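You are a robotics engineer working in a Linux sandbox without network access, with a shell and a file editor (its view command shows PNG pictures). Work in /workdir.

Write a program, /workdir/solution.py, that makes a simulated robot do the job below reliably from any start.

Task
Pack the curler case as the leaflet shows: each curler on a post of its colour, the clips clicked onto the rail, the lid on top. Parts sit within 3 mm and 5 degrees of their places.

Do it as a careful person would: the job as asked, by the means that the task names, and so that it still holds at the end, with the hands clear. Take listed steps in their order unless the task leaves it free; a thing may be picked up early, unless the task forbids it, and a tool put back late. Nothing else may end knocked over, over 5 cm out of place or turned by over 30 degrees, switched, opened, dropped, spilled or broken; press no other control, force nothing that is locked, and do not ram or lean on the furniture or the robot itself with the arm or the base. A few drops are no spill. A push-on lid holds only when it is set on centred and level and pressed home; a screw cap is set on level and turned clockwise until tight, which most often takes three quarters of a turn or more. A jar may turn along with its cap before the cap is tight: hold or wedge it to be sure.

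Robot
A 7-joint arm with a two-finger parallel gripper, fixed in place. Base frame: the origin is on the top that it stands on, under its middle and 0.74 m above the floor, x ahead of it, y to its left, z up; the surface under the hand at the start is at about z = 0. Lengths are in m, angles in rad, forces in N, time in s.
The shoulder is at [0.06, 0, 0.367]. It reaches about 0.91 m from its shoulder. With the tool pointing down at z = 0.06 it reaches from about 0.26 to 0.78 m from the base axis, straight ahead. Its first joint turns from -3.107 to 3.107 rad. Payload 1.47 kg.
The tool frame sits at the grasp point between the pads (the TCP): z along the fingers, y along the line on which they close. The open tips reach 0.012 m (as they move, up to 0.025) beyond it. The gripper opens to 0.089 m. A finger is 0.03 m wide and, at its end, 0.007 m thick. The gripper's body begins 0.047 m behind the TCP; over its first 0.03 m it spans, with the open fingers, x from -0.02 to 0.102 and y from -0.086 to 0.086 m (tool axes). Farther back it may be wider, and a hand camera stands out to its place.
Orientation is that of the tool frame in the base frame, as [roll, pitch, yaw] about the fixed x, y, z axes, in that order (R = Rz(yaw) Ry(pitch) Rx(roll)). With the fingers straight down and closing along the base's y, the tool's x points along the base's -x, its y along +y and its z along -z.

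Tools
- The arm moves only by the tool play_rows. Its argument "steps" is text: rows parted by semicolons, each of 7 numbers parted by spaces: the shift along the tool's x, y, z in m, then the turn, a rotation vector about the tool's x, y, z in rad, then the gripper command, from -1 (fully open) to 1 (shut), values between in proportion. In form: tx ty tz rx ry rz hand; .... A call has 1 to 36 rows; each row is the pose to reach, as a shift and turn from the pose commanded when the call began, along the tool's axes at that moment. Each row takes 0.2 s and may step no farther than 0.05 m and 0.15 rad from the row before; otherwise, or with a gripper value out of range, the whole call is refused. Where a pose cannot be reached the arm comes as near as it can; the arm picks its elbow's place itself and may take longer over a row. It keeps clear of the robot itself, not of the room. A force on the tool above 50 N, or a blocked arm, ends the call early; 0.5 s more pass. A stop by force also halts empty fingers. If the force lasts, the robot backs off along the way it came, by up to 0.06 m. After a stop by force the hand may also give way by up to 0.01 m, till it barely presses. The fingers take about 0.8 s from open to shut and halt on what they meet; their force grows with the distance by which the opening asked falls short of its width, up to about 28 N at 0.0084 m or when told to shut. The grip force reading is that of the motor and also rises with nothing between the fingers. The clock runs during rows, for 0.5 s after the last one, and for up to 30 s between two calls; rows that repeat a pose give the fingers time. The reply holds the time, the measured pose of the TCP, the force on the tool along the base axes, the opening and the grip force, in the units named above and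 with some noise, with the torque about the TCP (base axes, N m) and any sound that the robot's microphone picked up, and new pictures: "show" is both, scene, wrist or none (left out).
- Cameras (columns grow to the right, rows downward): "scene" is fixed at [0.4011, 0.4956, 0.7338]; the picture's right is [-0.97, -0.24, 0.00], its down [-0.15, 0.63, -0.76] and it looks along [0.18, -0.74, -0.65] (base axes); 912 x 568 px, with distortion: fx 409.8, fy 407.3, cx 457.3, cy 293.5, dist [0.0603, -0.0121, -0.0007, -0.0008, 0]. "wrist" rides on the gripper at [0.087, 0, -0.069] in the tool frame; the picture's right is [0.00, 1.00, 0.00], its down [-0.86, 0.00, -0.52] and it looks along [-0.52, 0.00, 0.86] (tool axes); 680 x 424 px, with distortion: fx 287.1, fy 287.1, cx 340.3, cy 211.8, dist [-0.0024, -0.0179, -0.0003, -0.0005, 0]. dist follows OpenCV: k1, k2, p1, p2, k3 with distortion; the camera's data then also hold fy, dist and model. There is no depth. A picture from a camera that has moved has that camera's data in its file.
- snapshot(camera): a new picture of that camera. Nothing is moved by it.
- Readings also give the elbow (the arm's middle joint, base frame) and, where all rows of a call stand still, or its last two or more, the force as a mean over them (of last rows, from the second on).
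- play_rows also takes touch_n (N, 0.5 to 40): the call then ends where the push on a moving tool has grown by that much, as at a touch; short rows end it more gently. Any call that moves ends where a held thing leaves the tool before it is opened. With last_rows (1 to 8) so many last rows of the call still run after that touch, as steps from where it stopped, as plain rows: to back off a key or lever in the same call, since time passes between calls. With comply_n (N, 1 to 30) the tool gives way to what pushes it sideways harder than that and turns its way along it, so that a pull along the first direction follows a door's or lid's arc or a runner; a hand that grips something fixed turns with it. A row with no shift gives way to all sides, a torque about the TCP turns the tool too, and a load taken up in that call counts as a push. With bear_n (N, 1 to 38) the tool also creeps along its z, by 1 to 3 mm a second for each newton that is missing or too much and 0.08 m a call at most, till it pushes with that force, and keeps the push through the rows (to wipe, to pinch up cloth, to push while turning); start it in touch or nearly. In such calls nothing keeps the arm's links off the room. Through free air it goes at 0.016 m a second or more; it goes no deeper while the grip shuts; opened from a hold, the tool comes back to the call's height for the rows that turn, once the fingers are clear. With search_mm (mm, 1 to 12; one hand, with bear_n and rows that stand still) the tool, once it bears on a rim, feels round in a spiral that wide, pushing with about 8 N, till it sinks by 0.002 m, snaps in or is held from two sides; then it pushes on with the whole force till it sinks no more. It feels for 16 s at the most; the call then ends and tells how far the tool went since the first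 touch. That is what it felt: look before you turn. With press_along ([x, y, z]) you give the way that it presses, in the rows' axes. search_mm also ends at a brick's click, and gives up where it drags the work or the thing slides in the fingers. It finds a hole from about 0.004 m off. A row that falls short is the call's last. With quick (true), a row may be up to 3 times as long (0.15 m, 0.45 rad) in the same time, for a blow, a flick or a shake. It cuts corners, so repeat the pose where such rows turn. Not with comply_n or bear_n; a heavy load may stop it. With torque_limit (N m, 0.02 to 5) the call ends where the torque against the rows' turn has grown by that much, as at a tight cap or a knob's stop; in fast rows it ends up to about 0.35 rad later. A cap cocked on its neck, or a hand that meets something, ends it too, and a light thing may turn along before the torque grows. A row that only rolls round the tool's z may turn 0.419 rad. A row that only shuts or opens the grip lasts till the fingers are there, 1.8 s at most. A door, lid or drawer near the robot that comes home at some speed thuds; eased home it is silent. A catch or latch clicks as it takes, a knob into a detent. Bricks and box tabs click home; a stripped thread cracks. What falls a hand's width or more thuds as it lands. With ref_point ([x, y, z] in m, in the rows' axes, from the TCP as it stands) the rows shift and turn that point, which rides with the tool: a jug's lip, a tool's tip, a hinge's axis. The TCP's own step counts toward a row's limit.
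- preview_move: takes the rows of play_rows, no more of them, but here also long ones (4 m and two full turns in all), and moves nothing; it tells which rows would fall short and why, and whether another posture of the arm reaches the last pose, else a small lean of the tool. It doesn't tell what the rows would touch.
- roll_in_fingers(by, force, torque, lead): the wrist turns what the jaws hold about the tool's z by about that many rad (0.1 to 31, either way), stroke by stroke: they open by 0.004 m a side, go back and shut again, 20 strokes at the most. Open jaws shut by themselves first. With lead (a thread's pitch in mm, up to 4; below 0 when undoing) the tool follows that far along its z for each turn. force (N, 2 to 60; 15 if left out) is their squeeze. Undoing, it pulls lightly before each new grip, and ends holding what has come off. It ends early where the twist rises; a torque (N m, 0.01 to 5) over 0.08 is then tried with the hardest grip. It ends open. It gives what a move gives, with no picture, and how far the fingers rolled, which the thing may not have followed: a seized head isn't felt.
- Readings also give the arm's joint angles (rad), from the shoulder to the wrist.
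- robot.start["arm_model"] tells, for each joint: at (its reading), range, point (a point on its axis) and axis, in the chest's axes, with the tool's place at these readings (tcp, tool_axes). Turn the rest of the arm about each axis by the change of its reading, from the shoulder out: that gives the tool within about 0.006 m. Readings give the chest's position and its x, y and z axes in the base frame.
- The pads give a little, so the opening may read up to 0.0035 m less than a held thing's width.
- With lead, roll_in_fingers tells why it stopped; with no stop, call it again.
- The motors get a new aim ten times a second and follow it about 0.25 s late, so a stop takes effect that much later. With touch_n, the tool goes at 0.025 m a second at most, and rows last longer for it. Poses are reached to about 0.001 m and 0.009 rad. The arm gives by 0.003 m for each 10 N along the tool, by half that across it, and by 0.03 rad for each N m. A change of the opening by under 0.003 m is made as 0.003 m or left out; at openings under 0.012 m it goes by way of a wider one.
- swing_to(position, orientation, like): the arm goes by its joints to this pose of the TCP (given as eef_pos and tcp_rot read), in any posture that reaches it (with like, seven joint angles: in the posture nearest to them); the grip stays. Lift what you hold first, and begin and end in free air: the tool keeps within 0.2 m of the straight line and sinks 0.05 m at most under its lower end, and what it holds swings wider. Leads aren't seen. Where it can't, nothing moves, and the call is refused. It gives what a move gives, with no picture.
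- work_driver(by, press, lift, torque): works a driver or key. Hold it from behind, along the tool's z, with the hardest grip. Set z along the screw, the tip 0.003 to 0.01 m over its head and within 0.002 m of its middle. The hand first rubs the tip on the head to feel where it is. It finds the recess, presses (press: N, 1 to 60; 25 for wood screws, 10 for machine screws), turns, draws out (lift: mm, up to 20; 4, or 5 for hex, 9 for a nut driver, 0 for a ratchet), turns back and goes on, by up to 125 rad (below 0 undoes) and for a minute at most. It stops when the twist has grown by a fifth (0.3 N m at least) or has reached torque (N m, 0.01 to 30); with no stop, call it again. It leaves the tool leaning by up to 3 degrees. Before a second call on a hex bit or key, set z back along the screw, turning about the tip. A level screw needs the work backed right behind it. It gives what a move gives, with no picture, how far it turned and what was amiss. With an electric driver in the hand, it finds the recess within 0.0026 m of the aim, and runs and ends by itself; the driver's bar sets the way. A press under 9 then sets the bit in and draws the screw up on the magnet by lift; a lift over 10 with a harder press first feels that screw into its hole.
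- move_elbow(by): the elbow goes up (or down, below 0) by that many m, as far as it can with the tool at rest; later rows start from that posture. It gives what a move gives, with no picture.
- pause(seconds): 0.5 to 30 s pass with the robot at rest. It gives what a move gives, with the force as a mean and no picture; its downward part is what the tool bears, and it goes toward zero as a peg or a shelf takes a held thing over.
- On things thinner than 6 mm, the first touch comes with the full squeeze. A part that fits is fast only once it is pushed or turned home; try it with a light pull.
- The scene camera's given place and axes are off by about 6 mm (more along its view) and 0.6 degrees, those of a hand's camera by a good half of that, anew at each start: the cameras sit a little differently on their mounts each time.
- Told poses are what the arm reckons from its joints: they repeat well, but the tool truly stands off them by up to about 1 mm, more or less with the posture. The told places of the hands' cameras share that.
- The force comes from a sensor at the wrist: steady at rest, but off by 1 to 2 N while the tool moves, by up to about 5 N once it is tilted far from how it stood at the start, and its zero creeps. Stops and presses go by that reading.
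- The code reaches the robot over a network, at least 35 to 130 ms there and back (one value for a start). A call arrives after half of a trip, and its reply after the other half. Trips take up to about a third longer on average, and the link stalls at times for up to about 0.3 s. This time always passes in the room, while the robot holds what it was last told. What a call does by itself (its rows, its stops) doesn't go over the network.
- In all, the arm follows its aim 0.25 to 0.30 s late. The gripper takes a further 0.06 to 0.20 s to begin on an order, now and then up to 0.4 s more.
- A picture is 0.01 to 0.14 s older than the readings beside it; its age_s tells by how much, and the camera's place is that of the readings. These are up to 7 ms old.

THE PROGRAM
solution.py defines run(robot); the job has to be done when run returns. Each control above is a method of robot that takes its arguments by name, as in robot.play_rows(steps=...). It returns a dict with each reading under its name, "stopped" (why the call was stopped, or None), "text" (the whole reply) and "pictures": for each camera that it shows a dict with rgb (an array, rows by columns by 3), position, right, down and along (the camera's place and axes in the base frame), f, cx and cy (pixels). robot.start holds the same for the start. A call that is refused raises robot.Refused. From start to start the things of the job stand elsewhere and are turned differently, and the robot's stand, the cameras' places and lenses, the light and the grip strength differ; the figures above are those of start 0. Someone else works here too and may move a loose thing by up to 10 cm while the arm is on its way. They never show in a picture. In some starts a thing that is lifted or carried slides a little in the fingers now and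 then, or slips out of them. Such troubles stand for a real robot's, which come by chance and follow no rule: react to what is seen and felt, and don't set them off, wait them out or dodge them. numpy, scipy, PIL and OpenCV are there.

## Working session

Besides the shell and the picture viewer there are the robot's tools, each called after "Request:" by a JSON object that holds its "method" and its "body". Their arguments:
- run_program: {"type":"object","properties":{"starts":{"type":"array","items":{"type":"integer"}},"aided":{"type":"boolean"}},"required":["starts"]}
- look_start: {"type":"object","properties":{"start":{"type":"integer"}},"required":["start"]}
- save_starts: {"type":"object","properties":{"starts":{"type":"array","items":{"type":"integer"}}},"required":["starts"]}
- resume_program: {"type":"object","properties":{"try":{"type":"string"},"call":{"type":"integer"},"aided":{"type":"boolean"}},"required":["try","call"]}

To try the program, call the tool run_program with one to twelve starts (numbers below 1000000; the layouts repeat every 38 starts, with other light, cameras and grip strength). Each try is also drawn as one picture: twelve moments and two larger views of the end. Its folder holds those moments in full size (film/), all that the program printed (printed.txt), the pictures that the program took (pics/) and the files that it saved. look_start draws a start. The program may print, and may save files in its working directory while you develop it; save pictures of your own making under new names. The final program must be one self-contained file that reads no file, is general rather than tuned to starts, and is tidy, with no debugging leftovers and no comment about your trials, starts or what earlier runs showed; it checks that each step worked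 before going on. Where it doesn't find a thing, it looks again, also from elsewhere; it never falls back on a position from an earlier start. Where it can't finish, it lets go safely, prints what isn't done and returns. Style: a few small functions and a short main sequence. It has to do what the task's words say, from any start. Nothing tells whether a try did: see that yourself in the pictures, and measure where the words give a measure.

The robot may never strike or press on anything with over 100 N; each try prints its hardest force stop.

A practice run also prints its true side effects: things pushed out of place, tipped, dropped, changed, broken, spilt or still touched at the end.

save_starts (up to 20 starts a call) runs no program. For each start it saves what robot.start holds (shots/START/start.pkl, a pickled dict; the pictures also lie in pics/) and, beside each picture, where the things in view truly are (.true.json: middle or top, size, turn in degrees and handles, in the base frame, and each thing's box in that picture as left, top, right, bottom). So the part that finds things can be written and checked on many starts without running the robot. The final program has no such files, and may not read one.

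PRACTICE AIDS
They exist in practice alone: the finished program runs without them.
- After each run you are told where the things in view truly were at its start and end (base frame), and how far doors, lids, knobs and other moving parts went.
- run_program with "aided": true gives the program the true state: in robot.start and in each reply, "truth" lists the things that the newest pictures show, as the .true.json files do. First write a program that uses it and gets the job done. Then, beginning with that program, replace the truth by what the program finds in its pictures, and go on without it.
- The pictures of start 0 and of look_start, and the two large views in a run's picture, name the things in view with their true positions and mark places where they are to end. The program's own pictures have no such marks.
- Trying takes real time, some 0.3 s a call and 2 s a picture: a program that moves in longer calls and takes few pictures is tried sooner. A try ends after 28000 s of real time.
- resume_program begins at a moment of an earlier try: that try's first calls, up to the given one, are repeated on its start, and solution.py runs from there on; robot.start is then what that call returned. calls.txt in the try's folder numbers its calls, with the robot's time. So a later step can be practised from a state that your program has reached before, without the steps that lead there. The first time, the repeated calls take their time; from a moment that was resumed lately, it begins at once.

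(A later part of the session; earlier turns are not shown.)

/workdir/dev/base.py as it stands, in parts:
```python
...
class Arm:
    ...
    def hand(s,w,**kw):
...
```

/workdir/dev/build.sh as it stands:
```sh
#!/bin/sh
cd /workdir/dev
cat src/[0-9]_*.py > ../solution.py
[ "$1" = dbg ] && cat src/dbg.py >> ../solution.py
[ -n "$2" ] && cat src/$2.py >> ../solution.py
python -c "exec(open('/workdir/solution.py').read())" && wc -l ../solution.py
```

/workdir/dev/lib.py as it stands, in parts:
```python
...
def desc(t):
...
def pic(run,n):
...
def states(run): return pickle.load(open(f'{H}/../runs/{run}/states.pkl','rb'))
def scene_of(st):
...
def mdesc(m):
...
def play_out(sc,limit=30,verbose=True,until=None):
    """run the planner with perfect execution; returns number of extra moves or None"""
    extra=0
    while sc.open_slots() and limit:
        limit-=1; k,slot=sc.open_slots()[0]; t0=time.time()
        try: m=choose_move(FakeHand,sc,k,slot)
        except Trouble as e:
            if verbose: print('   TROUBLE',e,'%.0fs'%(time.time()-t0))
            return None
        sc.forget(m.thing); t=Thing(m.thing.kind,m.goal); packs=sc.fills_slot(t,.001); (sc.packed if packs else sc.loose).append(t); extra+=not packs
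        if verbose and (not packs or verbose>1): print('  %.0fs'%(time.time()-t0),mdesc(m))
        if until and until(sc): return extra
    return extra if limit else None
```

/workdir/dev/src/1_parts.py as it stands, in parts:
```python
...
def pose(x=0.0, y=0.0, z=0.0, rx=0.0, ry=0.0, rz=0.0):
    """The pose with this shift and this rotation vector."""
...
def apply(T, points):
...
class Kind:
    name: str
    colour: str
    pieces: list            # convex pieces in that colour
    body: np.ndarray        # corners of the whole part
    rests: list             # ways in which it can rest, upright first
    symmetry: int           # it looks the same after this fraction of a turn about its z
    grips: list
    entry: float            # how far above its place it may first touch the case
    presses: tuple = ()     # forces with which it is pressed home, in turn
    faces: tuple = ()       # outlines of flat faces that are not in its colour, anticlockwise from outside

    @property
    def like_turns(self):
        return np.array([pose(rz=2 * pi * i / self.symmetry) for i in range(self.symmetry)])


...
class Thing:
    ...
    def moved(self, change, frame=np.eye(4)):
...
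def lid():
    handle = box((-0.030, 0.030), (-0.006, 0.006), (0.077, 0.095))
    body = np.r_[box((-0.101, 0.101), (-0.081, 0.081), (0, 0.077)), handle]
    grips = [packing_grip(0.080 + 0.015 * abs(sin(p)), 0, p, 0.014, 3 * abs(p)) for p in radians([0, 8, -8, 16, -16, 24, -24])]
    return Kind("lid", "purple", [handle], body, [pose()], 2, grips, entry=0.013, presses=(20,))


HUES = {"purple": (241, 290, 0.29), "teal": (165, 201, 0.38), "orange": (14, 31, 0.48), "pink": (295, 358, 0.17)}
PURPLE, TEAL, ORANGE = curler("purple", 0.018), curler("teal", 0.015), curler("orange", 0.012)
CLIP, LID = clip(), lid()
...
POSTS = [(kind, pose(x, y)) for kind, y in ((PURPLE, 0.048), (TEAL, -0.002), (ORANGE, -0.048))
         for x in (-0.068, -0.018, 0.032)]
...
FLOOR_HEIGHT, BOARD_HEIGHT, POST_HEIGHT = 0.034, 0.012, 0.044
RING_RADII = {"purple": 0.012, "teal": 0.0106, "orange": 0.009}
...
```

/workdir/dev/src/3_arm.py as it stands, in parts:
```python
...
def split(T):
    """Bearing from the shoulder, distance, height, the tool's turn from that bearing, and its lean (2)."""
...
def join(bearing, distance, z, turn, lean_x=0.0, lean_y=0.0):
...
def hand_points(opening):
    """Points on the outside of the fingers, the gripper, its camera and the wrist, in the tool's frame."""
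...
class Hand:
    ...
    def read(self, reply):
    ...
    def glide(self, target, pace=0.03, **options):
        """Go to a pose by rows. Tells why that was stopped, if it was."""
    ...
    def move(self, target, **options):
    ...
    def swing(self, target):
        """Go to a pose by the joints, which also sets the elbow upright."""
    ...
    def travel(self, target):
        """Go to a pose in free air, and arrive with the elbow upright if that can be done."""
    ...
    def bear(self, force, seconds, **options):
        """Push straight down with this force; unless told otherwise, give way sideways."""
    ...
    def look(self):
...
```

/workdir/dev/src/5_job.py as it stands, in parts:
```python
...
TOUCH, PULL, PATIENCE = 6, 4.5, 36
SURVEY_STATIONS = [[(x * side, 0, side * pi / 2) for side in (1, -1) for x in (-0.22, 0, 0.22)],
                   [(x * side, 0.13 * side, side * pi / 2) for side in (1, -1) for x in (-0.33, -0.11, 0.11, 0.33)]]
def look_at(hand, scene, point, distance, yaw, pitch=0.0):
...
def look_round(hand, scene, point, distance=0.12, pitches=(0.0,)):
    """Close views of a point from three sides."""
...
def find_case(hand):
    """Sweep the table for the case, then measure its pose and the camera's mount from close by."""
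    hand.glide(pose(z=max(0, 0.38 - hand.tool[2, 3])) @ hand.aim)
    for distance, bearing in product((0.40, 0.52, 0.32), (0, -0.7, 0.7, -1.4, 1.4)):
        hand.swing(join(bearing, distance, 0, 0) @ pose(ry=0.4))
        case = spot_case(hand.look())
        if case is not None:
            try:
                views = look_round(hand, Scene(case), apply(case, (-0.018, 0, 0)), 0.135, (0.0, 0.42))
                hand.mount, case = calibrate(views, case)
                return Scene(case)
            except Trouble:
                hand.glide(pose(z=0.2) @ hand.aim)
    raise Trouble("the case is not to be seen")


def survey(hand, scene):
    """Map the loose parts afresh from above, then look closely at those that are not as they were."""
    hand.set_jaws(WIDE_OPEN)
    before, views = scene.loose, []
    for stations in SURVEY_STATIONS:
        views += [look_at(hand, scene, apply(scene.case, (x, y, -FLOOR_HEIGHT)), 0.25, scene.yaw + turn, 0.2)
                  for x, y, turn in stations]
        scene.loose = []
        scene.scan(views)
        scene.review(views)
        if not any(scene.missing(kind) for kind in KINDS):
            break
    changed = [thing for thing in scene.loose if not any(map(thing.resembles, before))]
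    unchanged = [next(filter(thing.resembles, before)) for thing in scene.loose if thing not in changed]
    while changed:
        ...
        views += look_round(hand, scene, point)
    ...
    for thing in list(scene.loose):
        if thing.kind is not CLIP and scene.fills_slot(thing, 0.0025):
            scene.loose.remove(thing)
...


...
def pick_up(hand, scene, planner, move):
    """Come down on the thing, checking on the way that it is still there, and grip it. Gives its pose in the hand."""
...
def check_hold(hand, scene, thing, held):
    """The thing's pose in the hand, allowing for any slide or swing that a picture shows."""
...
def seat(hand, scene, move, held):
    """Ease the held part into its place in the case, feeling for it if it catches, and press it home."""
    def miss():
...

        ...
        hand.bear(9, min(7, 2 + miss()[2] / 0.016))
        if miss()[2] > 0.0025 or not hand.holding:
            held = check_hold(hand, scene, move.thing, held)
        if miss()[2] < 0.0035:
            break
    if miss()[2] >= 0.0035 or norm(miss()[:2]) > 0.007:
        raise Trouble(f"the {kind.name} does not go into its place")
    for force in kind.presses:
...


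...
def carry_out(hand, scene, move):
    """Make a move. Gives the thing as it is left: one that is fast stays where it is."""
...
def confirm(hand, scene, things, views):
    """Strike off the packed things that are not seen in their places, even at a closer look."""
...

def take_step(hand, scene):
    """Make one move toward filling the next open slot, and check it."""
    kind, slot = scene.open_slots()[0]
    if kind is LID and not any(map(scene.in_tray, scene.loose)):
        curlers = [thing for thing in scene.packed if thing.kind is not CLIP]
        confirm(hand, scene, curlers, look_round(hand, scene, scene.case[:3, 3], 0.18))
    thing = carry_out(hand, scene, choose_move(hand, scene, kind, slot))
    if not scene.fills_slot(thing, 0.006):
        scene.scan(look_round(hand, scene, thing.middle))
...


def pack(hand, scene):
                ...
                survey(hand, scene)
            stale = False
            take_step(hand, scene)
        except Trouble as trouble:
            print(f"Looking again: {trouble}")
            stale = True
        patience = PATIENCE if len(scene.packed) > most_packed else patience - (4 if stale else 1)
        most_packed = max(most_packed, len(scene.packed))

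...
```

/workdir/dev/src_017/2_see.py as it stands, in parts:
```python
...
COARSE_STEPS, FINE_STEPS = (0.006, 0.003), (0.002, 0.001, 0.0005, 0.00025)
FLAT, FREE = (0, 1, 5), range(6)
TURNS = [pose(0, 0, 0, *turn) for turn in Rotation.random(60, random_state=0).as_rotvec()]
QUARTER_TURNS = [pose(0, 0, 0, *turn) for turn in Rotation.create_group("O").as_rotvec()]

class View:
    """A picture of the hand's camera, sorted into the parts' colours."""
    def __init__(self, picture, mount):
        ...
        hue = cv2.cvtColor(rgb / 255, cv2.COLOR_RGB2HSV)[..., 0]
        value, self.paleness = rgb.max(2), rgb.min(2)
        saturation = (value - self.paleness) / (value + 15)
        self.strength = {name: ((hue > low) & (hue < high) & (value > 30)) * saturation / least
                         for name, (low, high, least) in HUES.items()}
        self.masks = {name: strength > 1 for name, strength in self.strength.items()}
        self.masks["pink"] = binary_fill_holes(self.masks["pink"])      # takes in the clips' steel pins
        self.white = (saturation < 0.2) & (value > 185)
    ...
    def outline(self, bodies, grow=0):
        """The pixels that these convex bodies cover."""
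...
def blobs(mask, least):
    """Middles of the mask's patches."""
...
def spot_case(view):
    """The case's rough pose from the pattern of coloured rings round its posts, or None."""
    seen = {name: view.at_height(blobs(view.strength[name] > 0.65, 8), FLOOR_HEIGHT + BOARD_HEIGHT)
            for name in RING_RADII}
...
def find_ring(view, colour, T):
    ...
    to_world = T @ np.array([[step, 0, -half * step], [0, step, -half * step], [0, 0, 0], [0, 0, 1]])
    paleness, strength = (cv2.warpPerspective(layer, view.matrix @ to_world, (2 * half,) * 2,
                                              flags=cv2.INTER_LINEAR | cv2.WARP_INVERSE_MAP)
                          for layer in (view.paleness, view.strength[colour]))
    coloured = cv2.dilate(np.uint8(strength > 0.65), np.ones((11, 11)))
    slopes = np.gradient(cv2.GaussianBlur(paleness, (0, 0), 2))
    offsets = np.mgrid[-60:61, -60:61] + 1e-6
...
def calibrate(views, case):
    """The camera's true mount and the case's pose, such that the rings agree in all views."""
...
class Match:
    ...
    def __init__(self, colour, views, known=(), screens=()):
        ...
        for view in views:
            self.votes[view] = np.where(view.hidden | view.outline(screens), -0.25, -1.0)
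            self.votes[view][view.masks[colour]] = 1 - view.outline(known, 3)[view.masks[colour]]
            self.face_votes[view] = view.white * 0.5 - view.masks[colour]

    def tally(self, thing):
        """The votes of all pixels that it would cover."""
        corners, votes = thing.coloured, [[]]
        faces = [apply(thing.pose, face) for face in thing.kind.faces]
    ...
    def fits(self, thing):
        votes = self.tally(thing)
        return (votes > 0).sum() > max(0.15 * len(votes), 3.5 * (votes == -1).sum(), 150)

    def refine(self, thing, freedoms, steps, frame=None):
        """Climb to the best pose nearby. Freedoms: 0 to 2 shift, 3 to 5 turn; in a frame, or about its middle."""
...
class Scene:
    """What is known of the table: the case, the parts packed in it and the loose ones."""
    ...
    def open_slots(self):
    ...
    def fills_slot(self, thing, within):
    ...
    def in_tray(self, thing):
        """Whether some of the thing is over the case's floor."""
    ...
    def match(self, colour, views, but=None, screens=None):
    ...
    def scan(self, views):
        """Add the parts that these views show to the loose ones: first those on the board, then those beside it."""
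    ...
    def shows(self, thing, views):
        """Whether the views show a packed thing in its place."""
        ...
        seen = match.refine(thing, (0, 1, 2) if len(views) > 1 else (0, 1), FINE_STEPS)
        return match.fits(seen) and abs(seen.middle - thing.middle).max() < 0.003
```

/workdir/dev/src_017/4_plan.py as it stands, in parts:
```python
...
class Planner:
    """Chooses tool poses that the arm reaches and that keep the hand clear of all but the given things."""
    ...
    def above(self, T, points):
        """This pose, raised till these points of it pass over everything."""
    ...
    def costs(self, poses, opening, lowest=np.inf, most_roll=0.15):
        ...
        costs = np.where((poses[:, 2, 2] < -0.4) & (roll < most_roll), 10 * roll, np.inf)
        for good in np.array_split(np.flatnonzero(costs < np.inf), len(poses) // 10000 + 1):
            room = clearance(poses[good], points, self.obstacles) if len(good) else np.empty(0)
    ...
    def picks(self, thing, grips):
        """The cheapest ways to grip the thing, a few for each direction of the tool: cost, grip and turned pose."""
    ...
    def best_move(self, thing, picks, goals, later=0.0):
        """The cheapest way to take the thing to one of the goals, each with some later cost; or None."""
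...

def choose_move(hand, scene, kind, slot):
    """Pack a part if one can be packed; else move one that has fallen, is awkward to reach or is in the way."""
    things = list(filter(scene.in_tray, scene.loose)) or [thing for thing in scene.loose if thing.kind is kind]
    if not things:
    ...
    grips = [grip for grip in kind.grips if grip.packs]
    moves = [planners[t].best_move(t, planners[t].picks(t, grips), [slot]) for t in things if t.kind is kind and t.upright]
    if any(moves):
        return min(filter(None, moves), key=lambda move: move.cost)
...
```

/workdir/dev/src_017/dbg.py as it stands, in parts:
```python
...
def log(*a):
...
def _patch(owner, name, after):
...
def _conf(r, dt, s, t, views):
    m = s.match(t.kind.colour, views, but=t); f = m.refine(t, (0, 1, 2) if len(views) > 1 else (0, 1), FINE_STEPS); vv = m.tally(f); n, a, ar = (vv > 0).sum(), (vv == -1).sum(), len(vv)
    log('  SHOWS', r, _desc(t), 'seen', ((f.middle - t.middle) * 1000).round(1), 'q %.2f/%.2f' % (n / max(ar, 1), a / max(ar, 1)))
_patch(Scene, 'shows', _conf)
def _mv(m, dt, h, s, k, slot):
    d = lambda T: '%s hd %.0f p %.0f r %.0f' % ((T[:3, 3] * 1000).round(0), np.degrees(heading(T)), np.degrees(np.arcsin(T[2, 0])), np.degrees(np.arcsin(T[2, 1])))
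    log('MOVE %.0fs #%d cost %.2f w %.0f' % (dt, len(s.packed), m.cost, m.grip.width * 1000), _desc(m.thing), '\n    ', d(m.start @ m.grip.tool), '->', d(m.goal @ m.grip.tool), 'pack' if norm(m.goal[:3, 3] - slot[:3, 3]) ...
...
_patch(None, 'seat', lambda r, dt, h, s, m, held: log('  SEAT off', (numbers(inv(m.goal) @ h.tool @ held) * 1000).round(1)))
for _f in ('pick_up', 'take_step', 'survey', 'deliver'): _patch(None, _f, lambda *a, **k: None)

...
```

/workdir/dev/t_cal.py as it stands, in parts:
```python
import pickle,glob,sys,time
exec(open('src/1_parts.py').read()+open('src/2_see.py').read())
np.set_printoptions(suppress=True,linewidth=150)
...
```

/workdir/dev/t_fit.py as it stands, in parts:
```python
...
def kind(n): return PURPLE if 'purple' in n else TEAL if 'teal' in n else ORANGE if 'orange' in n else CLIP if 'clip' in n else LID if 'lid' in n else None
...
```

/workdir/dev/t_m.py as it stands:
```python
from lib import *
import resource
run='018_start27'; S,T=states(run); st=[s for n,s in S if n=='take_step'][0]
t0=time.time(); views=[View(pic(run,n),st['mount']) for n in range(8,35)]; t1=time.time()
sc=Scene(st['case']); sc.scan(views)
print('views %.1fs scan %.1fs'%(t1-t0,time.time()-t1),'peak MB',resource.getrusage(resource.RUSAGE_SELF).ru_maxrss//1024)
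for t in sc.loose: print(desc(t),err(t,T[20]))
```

View /workdir/dev/m.png

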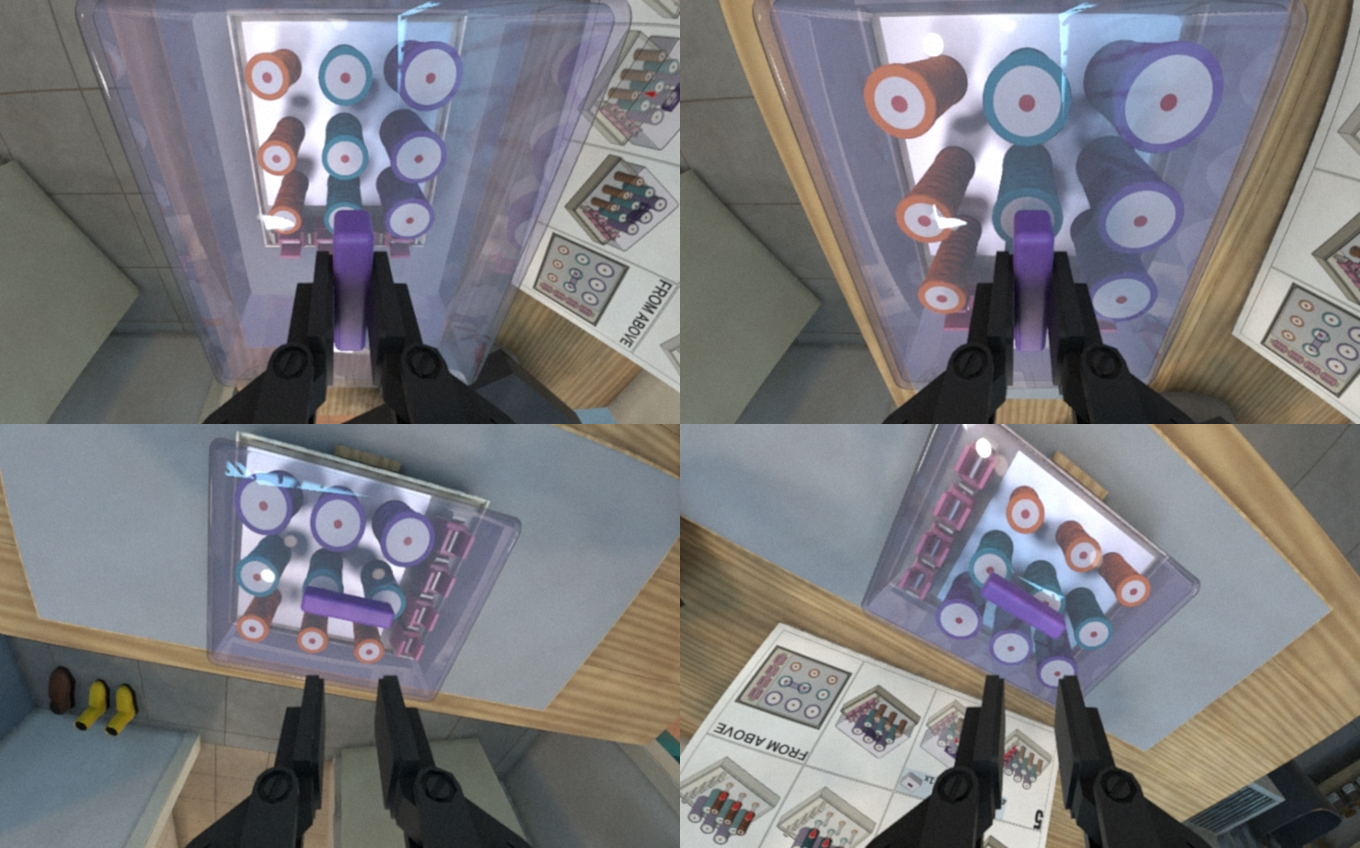

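```bash
cd /workdir/dev; python - <<'E'
def sub(p,*pairs):
    s=open(p).read()
    for a,b in zip(pairs[::2],pairs[1::2]):
        assert s.count(a)==1,(p,a,s.count(a)); s=s.replace(a,b)
    open(p,'w').write(s)
sub('src/2_see.py',
'''        value, self.paleness = rgb.max(2), rgb.min(2)
        saturation = (value - self.paleness) / (value + 15)
        self.strength = {name: ((hue > low) & (hue < high) & (value > 30)) * saturation / least
                         for name, (low, high, least) in HUES.items()}
        self.masks = {name: strength > 1 for name, strength in self.strength.items()}
''','''        value, self.paleness = rgb.max(2), np.uint8(rgb.min(2).round())
        saturation = (value - rgb.min(2)) / (value + 15)
        strength = {name: ((hue > low) & (hue < high) & (value > 30)) * saturation / least
                    for name, (low, high, least) in HUES.items()}
        self.masks = {name: strength[name] > 1 for name in HUES}
        self.tints = {name: strength[name] > 0.65 for name in RING_RADII}
''',
'blobs(view.strength[name] > 0.65, 8)','blobs(view.tints[name], 8)',
'''    paleness, strength = (cv2.warpPerspective(layer, view.matrix @ to_world, (2 * half,) * 2,
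                                              flags=cv2.INTER_LINEAR | cv2.WARP_INVERSE_MAP)
                          for layer in (view.paleness, view.strength[colour]))
    coloured = cv2.dilate(np.uint8(strength > 0.65), np.ones((11, 11)))
''','''    paleness, tint = (cv2.warpPerspective(np.float32(layer), view.matrix @ to_world, (2 * half,) * 2,
                                          flags=cv2.INTER_LINEAR | cv2.WARP_INVERSE_MAP)
                      for layer in (view.paleness, view.tints[colour]))
    coloured = cv2.dilate(np.uint8(tint > 0.5), np.ones((11, 11)))
''',
'''            self.votes[view] = np.where(view.hidden | view.outline(screens), -0.25, -1.0)
            self.votes[view][view.masks[colour]] = 1 - view.outline(known, 3)[view.masks[colour]]
            self.face_votes[view] = view.white * 0.5 - view.masks[colour]
''','''            mask = view.masks[colour]
            self.votes[view] = np.where(view.hidden | view.outline(screens), UNSURE, AGAINST)
            self.votes[view][mask] = FOR * ~view.outline(known, 3)[mask]
            self.face_votes[view] = FOR // 2 * view.white + AGAINST * mask
''',
'3.5 * (votes == -1).sum()','3.5 * (votes == AGAINST).sum()',
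'FLAT, FREE = (0, 1, 5), range(6)\n','FLAT, FREE = (0, 1, 5), range(6)\nFOR, UNSURE, AGAINST = np.int8([4, -1, -4])     # a pixel\'s vote on a thing that would cover it\n',
'corners, votes = thing.coloured, [[]]','corners, votes = thing.coloured, [np.int8([])]',
'''        return match.fits(seen) and abs(seen.middle - thing.middle).max() < 0.003''',
'''        return match.fits(seen) and (abs(seen.middle - thing.middle) < (0.003, 0.003, thing.kind.slack)).all()''')
sub('src/1_parts.py',
'''    presses: tuple = () ''','''    slack: float = 0.003    # how far above its place it still counts as in it
    presses: tuple = () ''',
'entry=0.013, presses=(20,))','entry=0.013, slack=0.0015, presses=(20,))')
sub('src/5_job.py',
'''        if miss()[2] > 0.0025 or not hand.holding:
            held = check_hold(hand, scene, move.thing, held)
        if miss()[2] < 0.0035:
            break
    if miss()[2] >= 0.0035 or norm(miss()[:2]) > 0.007:
''','''        if miss()[2] > 0.8 * kind.slack or not hand.holding:
            held = check_hold(hand, scene, move.thing, held)
        if miss()[2] < kind.slack:
            break
    if miss()[2] >= kind.slack or norm(miss()[:2]) > 0.007:
''',
'''scene.fills_slot(thing, 0.0025):''','''scene.fills_slot(thing, 0.0025) and scene.shows(thing, views):''',
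'''            stale = False
            take_step(hand, scene)
''','''            else:
                take_step(hand, scene)
            stale = False
''',
'patience - (4 if stale else 1)','patience - (3 if stale else 1)')
sub('src/dbg.py','(vv == -1)','(vv == AGAINST)')
E
python t_m.py | head -5; grep -h 'SEAT' ../runs/01[678]_start*/log.txt | sed 's/.*\[ *//; s/\].*//' | awk '{print $3}' | sort -n | awk '{a[NR]=$1} END {print NR, a[1],a[int(NR*.05)],a[int(NR*.5)],a[int(NR*.95)],a[NR-3],a[NR-2],a[NR-1],a[NR]}'; for d in ../runs/01[678]_start*; do awk '/^MOVE/{k=$8} /bear_n.: 9/{z=$0} /bear_n.: 15/{print z}' $d/log.txt; done | sed 's/.*} \[ *//; s/\].*//' | awk '{print $3}' | sort -n | uniq -c | awk '{printf "%s:%s ",$2,$1}'
```

```text
views 1.8s scan 19.0s peak MB 214
purple [285.1 -36.3  45.8] tilt   0 yaw  159 low 0.0128 ERR [ 0.1 -0.3  0.8] true tilt 0 yaw 135.0
lid    [ 613.7 -373.6   60.3] tilt   0 yaw  135 low 0.0128 ERR [-0.3 -0.6  0.3] true tilt 0 yaw 135.0
purple [384.6 -33.7  45.8] tilt   0 yaw  166 low 0.0128 ERR [ 0.6 -0.7  0.8] true tilt 0 yaw 135.0
purple [339.6 113.3  45.8] tilt   0 yaw   92 low 0.0128 ERR [ 0.6 -0.7  0.8] true tilt 0 yaw 135.0
197 -1.4 -0.9 -0.2 0.3 1.2 1.4 2.2 2.8
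105.4:2 107.2:2 107.3:1 107.4:1 107.5:2 107.6:4 107.7:4 107.8:3 107.9:2 108.1:2 108.2:1 108.3:2 108.5:2 108.6:3 108.7:1 108.8:1 108.9:3 109.:1 109.1:2 109.2:1 109.3:1 109.4:1 109.7:1 110.3:1 111.2:1 
```

```bash
cd /workdir/dev; sed -i 's/slack=0.0015/slack=0.0018/' src/1_parts.py; python - <<'E'
import re,glob
out=[]
for f in glob.glob('../runs/01[2678]_start*/log.txt'):
    L=open(f).read().split('\n'); z=None
    for i,l in enumerate(L):
        if "'bear_n': 15" in l:
            g=lambda l:float(re.search(r'} \[([^]]*)\]',l).group(1).split()[2])
            pre=[x for x in L[i-4:i] if "'bear_n': 9" in x]
            se=[j for j in range(i,i+9) if 'SEAT off' in L[j]]
            if pre and se:
                last=[x for x in L[i:se[0]] if 'bear_n' in x or 'touch' in x][-1]
                off=float(re.search(r'\[([^]]*)\]',L[se[0]]).group(1).split()[2])
                out.append(round(g(pre[-1])-g(last)+off,1))
print(len(out),sorted(out))
E
cat > src/lidtest.py <<'E'


# ======== practice only: seat the lid with deliberate offsets
_OFFS = [(0,0,0),(0,-1,0),(0,-2,0),(0,-3,0),(0,1,0),(0,2,0),(0,3,0),(2,0,0),(-2,0,0),(3.5,0,0),(-3.5,0,0),(2.5,2.5,0),(-2.5,-2.5,0),(0,0,1),(0,0,-2),(0,4.5,0),(1,-2,1.5)]
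def pack(hand, scene):
    views = [look_at(hand, scene, apply(scene.case, (x, y, -FLOOR_HEIGHT)), 0.25, scene.yaw + turn, 0.2) for x, y, turn in SURVEY_STATIONS[0]]
    scene.scan(views)
    t = [t for t in scene.loose if t.kind is LID][0]
    scene.loose.remove(t); scene.scan(look_round(hand, scene, t.middle))
    move = choose_move(hand, scene, LID, scene.case); scene.just_surveyed = True
    planner = Planner(hand, scene, [move.thing])
    held = pick_up(hand, scene, planner, move)
    over = lambda T: planner.above(T, np.r_[hand_points(move.grip.width), apply(held, LID.body)])
    hand.move(over(hand.aim), pace=0.015)
    goal = move.goal
    for u, v, a in _OFFS:
        move.goal = scene.case @ pose(u / 1000, v / 1000, rz=radians(a)) @ inv(scene.case) @ goal
        log('TRY', u, v, a)
        try:
            hand.travel(pose(z=.04) @ move.goal @ inv(held))
            held = check_hold(hand, scene, move.thing, held)
            hand.glide(pose(z=LID.entry) @ move.goal @ inv(held), touch_n=TOUCH)
            seat(hand, scene, move, held)
        except Trouble as e: log('FAILED', e)
        if not hand.holding: return
        hand.look()
        log('TRUE', [(x['name'][-4:], x['centre'], x['tilt'], x['yaw']) for x in _truth[0] if x['name'] in ('curler case lid', 'curler case')])
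        hand.bear(1, 1.2); hand.glide(pose(z=.02) @ hand.aim, pace=.005)
E
./build.sh dbg lidtest
```

```text
65 [-0.5, 0.0, 0.0, 0.1, 0.1, 0.1, 0.1, 0.2, 0.2, 0.2, 0.2, 0.3, 0.3, 0.3, 0.3, 0.3, 0.4, 0.4, 0.4, 0.5, 0.5, 0.5, 0.5, 0.5, 0.5, 0.5, 0.6, 0.6, 0.6, 0.6, 0.7, 0.7, 0.7, 0.7, 0.7, 0.7, 0.7, 0.7, 0.7, 0.7, 0.7, 0.7, 0.7, 0.7, 0.8, 0.8, 0.8, 0.9, 0.9, 0.9, 0.9, 0.9, 1.0, 1.0, 1.0, 1.1, 1.2, 1.4, 1.4, 1.5, 1.8, 2.3, 2.3, 2.3, 3.3]
1241 ../solution.py
```

Request:
{"method": "run_program", "body": {"starts": [29], "aided": true}}

```text
start 29: the program ran to its end; ended at 348 s after 197 calls; force stops 0; side effects: curler lid is still touched; picture: runs/019_start29/film.png
truly, at the start (base frame, m): large purple curler middle [0.339, 0.114, 0.045], turned 135.0 degrees; large purple curler middle [0.384, -0.033, 0.045], turned 135.0 degrees; large purple curler middle [0.285, -0.036, 0.045], turned 135.0 degrees; medium teal curler middle [0.435, 0.018, 0.045], turned 135.0 degrees; medium teal curler middle [0.288, 0.063, 0.045], turned 135.0 degrees; medium teal curler middle [0.333, -0.084, 0.045], turned 135.0 degrees; small orange curler middle [0.387, 0.066, 0.045], turned 135.0 degrees; small orange curler middle [0.336, 0.015, 0.045], turned 135.0 degrees; small orange curler middle [0.237, 0.012, 0.045], turned 135.0 degrees; curler case lid middle [0.614, -0.373, 0.06], turned 135.0 degrees; pink curler clip middle [0.778, -0.311, 0.031], turned 135.0 degrees; pink curler clip middle [0.737, -0.27, 0.031], turned 135.0 degrees; pink curler clip middle [0.696, -0.229, 0.031], turned 135.0 degrees; pink curler clip middle [0.655, -0.188, 0.031], turned 135.0 degrees; roller case leaflet middle [0.258, -0.398, 0.133], turned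 140.0 degrees; curler case middle [0.474, -0.17, 0.051], turned 135.0 degrees
truly, at the end (base frame, m): large purple curler middle [0.339, 0.114, 0.045], turned 135.0 degrees; large purple curler middle [0.384, -0.033, 0.045], turned 135.0 degrees; large purple curler middle [0.285, -0.036, 0.045], turned 135.0 degrees; medium teal curler middle [0.435, 0.018, 0.045], turned 135.0 degrees; medium teal curler middle [0.288, 0.063, 0.045], turned 135.0 degrees; medium teal curler middle [0.333, -0.084, 0.045], turned 135.0 degrees; small orange curler middle [0.387, 0.066, 0.045], turned 135.0 degrees; small orange curler middle [0.336, 0.015, 0.045], turned 135.0 degrees; small orange curler middle [0.237, 0.012, 0.045], turned 135.0 degrees; curler case lid middle [0.471, -0.169, 0.112], turned 135.0 degrees; pink curler clip middle [0.778, -0.311, 0.031], turned 135.0 degrees; pink curler clip middle [0.737, -0.27, 0.031], turned 135.0 degrees; pink curler clip middle [0.696, -0.229, 0.031], turned 135.0 degrees; pink curler clip middle [0.655, -0.188, 0.031], turned 135.0 degrees; curler case middle [0.473, -0.17, 0.051], turned 135.0 degrees; roller case work board middle [0.474, -0.17, 0.009], turned 135.0 degrees
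Not packed: purple curler, purple curler, purple curler, teal curler, teal curler, teal curler, orange curler, orange curler, orange curler, clip, clip, clip, clip, lid
```

```bash
cd /workdir/runs; sed -n '/^TRY/,$p' 019_start29/log.txt | grep "TRY\|TRUE\|SEAT\|FAILED\|bear_n': 9\|stopped" | sed 's/mean force[^|]*//; s/ j \[[^]]*\]//; s/gap [0-9.]*//' | cut -c1-230
```

```text
TRY 0 0 0
    c55 t102 r14 {'bear_n': 9, 'comply_n': 2} [ 473.5 -170.1  150.7] F [-2.1, 0.5, 7.3]  
  SEAT off [ 0.9 -0.1  0.1  0.4 -1.   0.8]
TRUE [(' lid', [0.474, -0.17, 0.094], 0, 135.0), ('case', [0.474, -0.17, 0.051], 0, 135.0)]
TRY 0 -1 0
    c63 t115 r14 {'bear_n': 9, 'comply_n': 2} [ 474.4 -169.6  153.4] F [-2.3, 0.3, 6.4]  
    c65 t132 r5 {'bear_n': 9, 'search_mm': 5} [ 472.3 -169.8  149.8] F [4.1, -0.2, 3.8]  | the tool went since the first touch: [-0.0022, -0.0004, -0.0036]
    c66 t134 r10 {'bear_n': 9, 'comply_n': 2} [ 472.5 -170.   149.7] F [0.7, -0.1, 6.3]  
  SEAT off [-0.7 -0.9 -1.   8.6  7.   9.8]
TRUE [(' lid', [0.473, -0.17, 0.094], 0, 135.0), ('case', [0.474, -0.17, 0.051], 0, 135.0)]
TRY 0 -2 0
    c74 t147 r14 {'bear_n': 9, 'comply_n': 2} [ 474.6 -169.6  149.9] F [0.7, -0.6, 7.3]  
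  SEAT off [ 1.3 -0.8 -0.8  1.6 -1.   2.8]
TRUE [(' lid', [0.475, -0.17, 0.094], 0, 135.0), ('case', [0.474, -0.17, 0.051], 0, 135.0)]
TRY 0 -3 0
    c82 t159 r14 {'bear_n': 9, 'comply_n': 2} [ 475.8 -168.3  152.7] F [-0.5, 0.3, 5.5]  
    c84 t173 r5 {'bear_n': 9, 'search_mm': 5} [ 471.1 -167.1  153.8] F [1.4, -0.7, -1.8]  | the tool went since the first touch: [-0.0049, 0.0015, 0.0012] | stopped in row 5: it sank and bears again, or is held from two sides; the
    c85 t176 r13 {'bear_n': 9, 'comply_n': 2} [ 472.1 -168.4  151.9] F [-1.2, -0.6, 5.2]  
FAILED the lid does not go into its place
TRUE [(' lid', [0.474, -0.168, 0.097], 2, 134.0), ('case', [0.473, -0.17, 0.051], 0, 134.0)]
TRY 0 1 0
    c93 t187 r14 {'bear_n': 9, 'comply_n': 2} [ 473.3 -169.6  149. ] F [0.6, 1.6, 5.1]  
  SEAT off [  2.9   1.   -1.7  -1.6 -24.   -4.2]
TRUE [(' lid', [0.474, -0.17, 0.094], 0, 134.0), ('case', [0.473, -0.17, 0.051], 0, 134.0)]
TRY 0 2 0
    c101 t199 r14 {'bear_n': 9, 'comply_n': 2} [ 472.6 -170.2  148.6] F [1.7, -0.5, 4.2]  
  SEAT off [ 1.3  0.7 -2.1 -5.6 -5.  -0.2]
TRUE [(' lid', [0.473, -0.171, 0.094], 0, 134.0), ('case', [0.473, -0.17, 0.051], 0, 134.0)]
TRY 0 3 0
    c109 t212 r14 {'bear_n': 9, 'comply_n': 2} [ 473.  -170.9  148.4] F [2.0, 0.1, 4.0]  
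  SEAT off [-0.1  2.1 -2.3  1.6  9.  -6.2]
TRUE [(' lid', [0.473, -0.171, 0.094], 0, 134.0), ('case', [0.473, -0.17, 0.051], 0, 134.0)]
TRY 2 0 0
    c117 t224 r14 {'bear_n': 9, 'comply_n': 2} [ 473.2 -169.   148.4] F [0.4, -0.2, 6.5]  
  SEAT off [ 1.6  0.5 -2.2  1.6  2.  -2.2]
TRUE [(' lid', [0.473, -0.169, 0.094], 0, 135.0), ('case', [0.473, -0.17, 0.051], 0, 134.0)]
TRY -2 0 0
    c125 t236 r14 {'bear_n': 9, 'comply_n': 2} [ 475.4 -171.1  151.3] F [-0.5, -0.2, 6.1]  
  SEAT off [  3.1   0.9   0.6   5.6 -21.   -2.1]
TRUE [(' lid', [0.477, -0.172, 0.097], 2, 135.0), ('case', [0.473, -0.17, 0.051], 0, 134.0)]
TRY 3.5 0 0
    c133 t249 r14 {'bear_n': 9, 'comply_n': 2} [ 472.5 -169.4  148. ] F [0.5, -0.8, 7.8]  
  SEAT off [ 0.2 -0.4 -2.7 -0.6 32.  -0.1]
TRUE [(' lid', [0.473, -0.169, 0.094], 0, 135.0), ('case', [0.473, -0.17, 0.051], 0, 134.0)]
TRY -3.5 0 0
    c141 t261 r14 {'bear_n': 9, 'comply_n': 2} [ 476.7 -173.   150.7] F [-0.5, 0.0, 5.9]  
  SEAT off [ 0.9  0.   0.  -1.6  9.   0.8]
TRUE [(' lid', [0.478, -0.174, 0.097], 2, 135.0), ('case', [0.473, -0.17, 0.051], 0, 134.0)]
TRY 2.5 2.5 0
    c149 t274 r14 {'bear_n': 9, 'comply_n': 2} [ 471.5 -170.6  150.7] F [0.4, -0.6, 6.6]  
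  SEAT off [ -0.6  -2.2   0.1 -26.6  30.   -1.8]
TRUE [(' lid', [0.471, -0.171, 0.097], 2, 134.0), ('case', [0.473, -0.17, 0.051], 0, 134.0)]
TRY -2.5 -2.5 0
    c157 t286 r14 {'bear_n': 9, 'comply_n': 2} [ 475.3 -171.4  150.7] F [-2.2, 1.1, 8.2]  
  SEAT off [ 0.5 -1.9  0.   4.6  0.   4.9]
TRUE [(' lid', [0.477, -0.172, 0.097], 2, 135.0), ('case', [0.473, -0.17, 0.051], 0, 135.0)]
TRY 0 0 1
    c165 t298 r14 {'bear_n': 9, 'comply_n': 2} [ 473.6 -169.6  150.6] F [-0.6, -0.1, 7.9]  
  SEAT off [ 0.1  0.4 -0.1  0.6  4.  -5.6]
TRUE [(' lid', [0.475, -0.17, 0.097], 2, 135.0), ('case', [0.473, -0.17, 0.051], 0, 135.0)]
TRY 0 0 -2
    c173 t311 r14 {'bear_n': 9, 'comply_n': 2} [ 473.8 -170.3  150.3] F [-1.4, -0.4, 7.8]  
  SEAT off [-2.4  3.4 -0.3 36.2 33.4 20.2]
TRUE [(' lid', [0.475, -0.169, 0.096], 2, 134.0), ('case', [0.473, -0.17, 0.051], 0, 135.0)]
TRY 0 4.5 0
    c181 t323 r14 {'bear_n': 9, 'comply_n': 2} [ 471.7 -172.   150.4] F [-0.1, 1.7, 7.7]  
  SEAT off [ -2.4  -1.1  -0.1 -27.5  31.1  -6.8]
TRUE [(' lid', [0.47, -0.173, 0.096], 2, 134.0), ('case', [0.473, -0.17, 0.051], 0, 135.0)]
TRY 1 -2 1.5
    c189 t336 r14 {'bear_n': 9, 'comply_n': 2} [ 475.2 -168.7  153. ] F [0.5, -1.5, 5.6]  
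    c191 t340 r5 {'bear_n': 9, 'search_mm': 5} [ 473.4 -168.2  147.4] F [1.8, -0.8, -1.7]  | the tool went since the first touch: [-0.0017, 0.0002, -0.0055] | stopped in row 5: it sank and bears again, or is held from two sides; t
    c192 t342 r9 {'bear_n': 9, 'comply_n': 2} [ 473.7 -168.4  147.3] F [0.6, -0.2, 5.4]  
  SEAT off [ -1.9  -2.1  -3.3 -11.2  25.2 -27.2]
TRUE [(' lid', [0.473, -0.169, 0.093], 0, 135.0), ('case', [0.473, -0.17, 0.051], 0, 135.0)]
```

```bash
cd /workdir/dev; cat > t_c.py <<'E'
from lib import *
import re
for run in sorted(glob.glob('../runs/018_start*')):
    run=os.path.basename(run); L=open(f'../runs/{run}/log.txt').read().split('\n')
    i=[k for k,l in enumerate(L) if l.startswith('MOVE') and ' lid ' in l]
    if not i: continue
    sh=[l for l in L[i[0]-12:i[0]] if 'SHOWS' in l]
    seen=np.array([np.array(re.search(r'seen \[([^]]*)\]',l).group(1).split(),float) for l in sh])
    S,T=states(run); st=S[-1][1]
    n=max(int(l.split()[1]) for l in L[:i[0]] if l.startswith('  look'))
    tr=[x for x in T[n] if x['name']=='curler case'][0]
    cur=np.mean([x['centre'] for x in T[n] if 'curler' in x['name'] and kind(x['name']) in (PURPLE,TEAL,ORANGE)],0)
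    home=np.mean([(st['case']@P)[:3,3] for k,P in POSTS],0)
    print(run,len(sh),'case est',(st['case'][:2,3]*1000).round(1),'true',tr['centre'][:2],'seen mean',seen.mean(0).round(1),'sd',seen.std(0).round(1),'true curler shift',((cur-home)*1000).round(1)[:2])
E
python t_c.py
```

```text
018_start27 9 case est [ 474.4 -170.1] true [0.473, -0.169] seen mean [-1.3  0.2  1. ] sd [0.3 0.3 0.6] true curler shift [-1.7  1. ]
018_start28 9 case est [ 474.2 -169.1] true [0.473, -0.169] seen mean [-1.   0.5  0.6] sd [0.1 0.1 0.2] true curler shift [-1.3  0.2]
018_start29 9 case est [ 473.3 -169.5] true [0.473, -0.17] seen mean [-1.5  0.1  1.2] sd [0.1 0.2 0.4] true curler shift [-0.6  0.1]
018_start30 9 case est [ 474.6 -168.5] true [0.473, -0.169] seen mean [-1.3  0.5  1.2] sd [0.2 0.4 0.4] true curler shift [-1.9 -0.5]
018_start31 9 case est [ 474.4 -169.7] true [0.473, -0.169] seen mean [-0.9  0.3  1.1] sd [0.2 0.2 0.4] true curler shift [-1.7  0.5]
018_start33 9 case est [ 474.4 -168.7] true [0.473, -0.169] seen mean [-1.3  0.1  1.1] sd [0.2 0.2 0.4] true curler shift [-1.9 -0.3]
018_start34 9 case est [ 473.1 -168.9] true [0.473, -0.169] seen mean [-1.   0.5  1. ] sd [0.2 0.2 0.3] true curler shift [-0.1 -0. ]
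018_start36 9 case est [ 474.5 -168.9] true [0.473, -0.169] seen mean [-1.   0.6  0.5] sd [0.2 0.2 0.3] true curler shift [-1.8  0.1]
```

```bash
cd /workdir/dev; cat > sub.py <<'E'
def sub(p,*pairs):
    s=open(p).read()
    for a,b in zip(pairs[::2],pairs[1::2]):
        assert s.count(a)==1,(p,a,s.count(a)); s=s.replace(a,b)
    open(p,'w').write(s)
E
python - <<'E'
from sub import sub
sub('src/2_see.py',
'''        return match.fits(seen) and (abs(seen.middle - thing.middle) < (0.003, 0.003, thing.kind.slack)).all()
''','''        return match.fits(seen) and (abs(seen.middle - thing.middle) < (0.003, 0.003, thing.kind.slack)).all()

    def follow_case(self, things, views):
        """The case creeps in its stops: shift it, with its contents, to where the views show these packed things."""
        shifts = [self.match(t.kind.colour, views, but=t).refine(t, (0, 1, 2), FINE_STEPS).middle - t.middle
                  for t in things]
        shift = pose(*np.median(shifts, axis=0)[:2])
        self.case, self.packed = shift @ self.case, [thing.moved(shift) for thing in self.packed]
''')
sub('src/4_plan.py',
'''def choose_move(hand, scene, kind, slot):
    """Pack a part if one can be packed; else move one that has fallen, is awkward to reach or is in the way."""
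''','''def choose_move(hand, scene):
    """Pack the next part if it can be packed; else move one that has fallen, is awkward to reach or is in the way."""
    kind, slot = scene.open_slots()[0]
''',
'''    moves = [planners[t].best_move(t, planners[t].picks(t, grips), [slot]) for t in things if t.kind is kind and t.upright]
''','''    ready = [t for t in things if t.kind is kind and t.upright and not (kind is LID and scene.in_tray(t))]
    moves = [planners[t].best_move(t, planners[t].picks(t, grips), [slot]) for t in ready]
''')
sub('src/5_job.py',
'''    kind, slot = scene.open_slots()[0]
    if kind is LID and not any(map(scene.in_tray, scene.loose)):
        curlers = [thing for thing in scene.packed if thing.kind is not CLIP]
        confirm(hand, scene, curlers, look_round(hand, scene, scene.case[:3, 3], 0.18))
    thing = carry_out(hand, scene, choose_move(hand, scene, kind, slot))
''','''    if scene.open_slots()[0][0] is LID and not any(map(scene.in_tray, scene.loose)):
        curlers = [thing for thing in scene.packed if thing.kind is not CLIP]
        views = look_round(hand, scene, scene.case[:3, 3], 0.18)
        confirm(hand, scene, curlers, views)
        scene.follow_case(curlers, views)
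    thing = carry_out(hand, scene, choose_move(hand, scene))
''')
sub('src/dbg.py','def _mv(m, dt, h, s, k, slot):\n','def _mv(m, dt, h, s):\n    k, slot = s.open_slots()[0]\n',
"for _f in ('pick_up'","_patch(Scene, 'follow_case', lambda r, dt, s, *a: log('  CASE', (s.case[:3, 3] * 1000).round(1)))\nfor _f in ('pick_up'")
sub('lib.py','choose_move(FakeHand,sc,k,slot)','choose_move(FakeHand,sc)')
E
sed -n '/^def pack/,/^def run/p' src/5_job.py; python t_e2.py 018_start29 101 018_start27 34; python - <<'E'
from lib import *
run='018_start29'; S,T=states(run); st=[s for n,s in S if n=='survey'][-1]
sc=scene_of(st); views=[View(pic(run,n),st['mount']) for n in range(93,102)]
sc.loose=[]; sc.scan(views); t=sc.loose[0]; print(desc(t), sc.fills_slot(t,.0025), sc.shows(t,views))
print(mdesc(choose_move(FakeHand,sc)))
for run in ('018_start27','018_start28','018_start30','018_start31','018_start33'):
    S,T=states(run); st=S[-1][1]; sc=scene_of(st); n=max(T); views=[View(pic(run,k),st['mount']) for k in range(n-2,n+1)]
    sc.loose=[]; sc.scan(views); t=sc.loose[0]; print(desc(t), sc.fills_slot(t,.0025), sc.shows(t,views))
E
```

```text
def pack(hand, scene):
    """Fill the slots in their order. After any trouble, look at everything afresh."""
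    stale, most_packed, patience = True, 0, PATIENCE
    while scene.open_slots() and patience > 0:
        try:
            if stale:
                survey(hand, scene)
            else:
                take_step(hand, scene)
            stale = False
        except Trouble as trouble:
            print(f"Looking again: {trouble}")
            stale = True
        patience = PATIENCE if len(scene.packed) > most_packed else patience - (3 if stale else 1)
        most_packed = max(most_packed, len(scene.packed))


def run(robot):
018_start29 101
  extra 0
018_start27 34
  extra 0
lid    [ 472.3 -169.3   93.8] tilt   0 yaw  -44 low 0.0463 True False
cost 1.25 w 14 lid at [ 472. -169.  132.] | [ 472. -169.  151.] hd -44 p 0 r 0 -> [ 617. -351.  117.] hd -45 p 0 r 0 UP
lid    [ 472.2 -169.7   94.3] tilt   0 yaw  -45 low 0.0468 True True
lid    [ 473.5 -169.5   94. ] tilt   0 yaw  -45 low 0.0465 True True
lid    [ 473.4 -168.7   95.3] tilt   0 yaw  -45 low 0.0478 True True
lid    [ 473.  -169.5   91.6] tilt   0 yaw  135 low 0.0441 True True
lid    [ 473.2 -169.4   92.5] tilt   0 yaw  -45 low 0.0450 True True
```

```bash
cd /workdir/dev; python - <<'E'
from sub import sub
sub('src/5_job.py',
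'''    hand.glide(pose(z=max(0, 0.38 - hand.tool[2, 3])) @ hand.aim)
    for distance, bearing in product((0.40, 0.52, 0.32), (0, -0.7, 0.7, -1.4, 1.4)):
        hand.swing(join(bearing, distance, 0, 0) @ pose(ry=0.4))
        case = spot_case(hand.look())
        if case is not None:
            try:
                views = look_round(hand, Scene(case), apply(case, (-0.018, 0, 0)), 0.135, (0.0, 0.42))
                hand.mount, case = calibrate(views, case)
                return Scene(case)
            except Trouble:
                hand.glide(pose(z=0.2) @ hand.aim)
''','''    for distance, bearing in product((0.40, 0.52, 0.32), (0, -0.7, 0.7, -1.4, 1.4)):
        with suppress(Trouble):
            hand.glide(pose(z=max(0, 0.38 - hand.tool[2, 3])) @ hand.aim)
            hand.swing(join(bearing, distance, 0, 0) @ pose(ry=0.4))
            case = spot_case(hand.look())
            if case is not None:
                views = look_round(hand, Scene(case), apply(case, (-0.018, 0, 0)), 0.135, (0.0, 0.42))
                hand.mount, case = calibrate(views, case)
                return Scene(case)
''')
sub('src/4_plan.py','len(poses) // 10000 + 1','len(poses) // 3000 + 1')
E
./build.sh dbg
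```

```text
1223 ../solution.py
```

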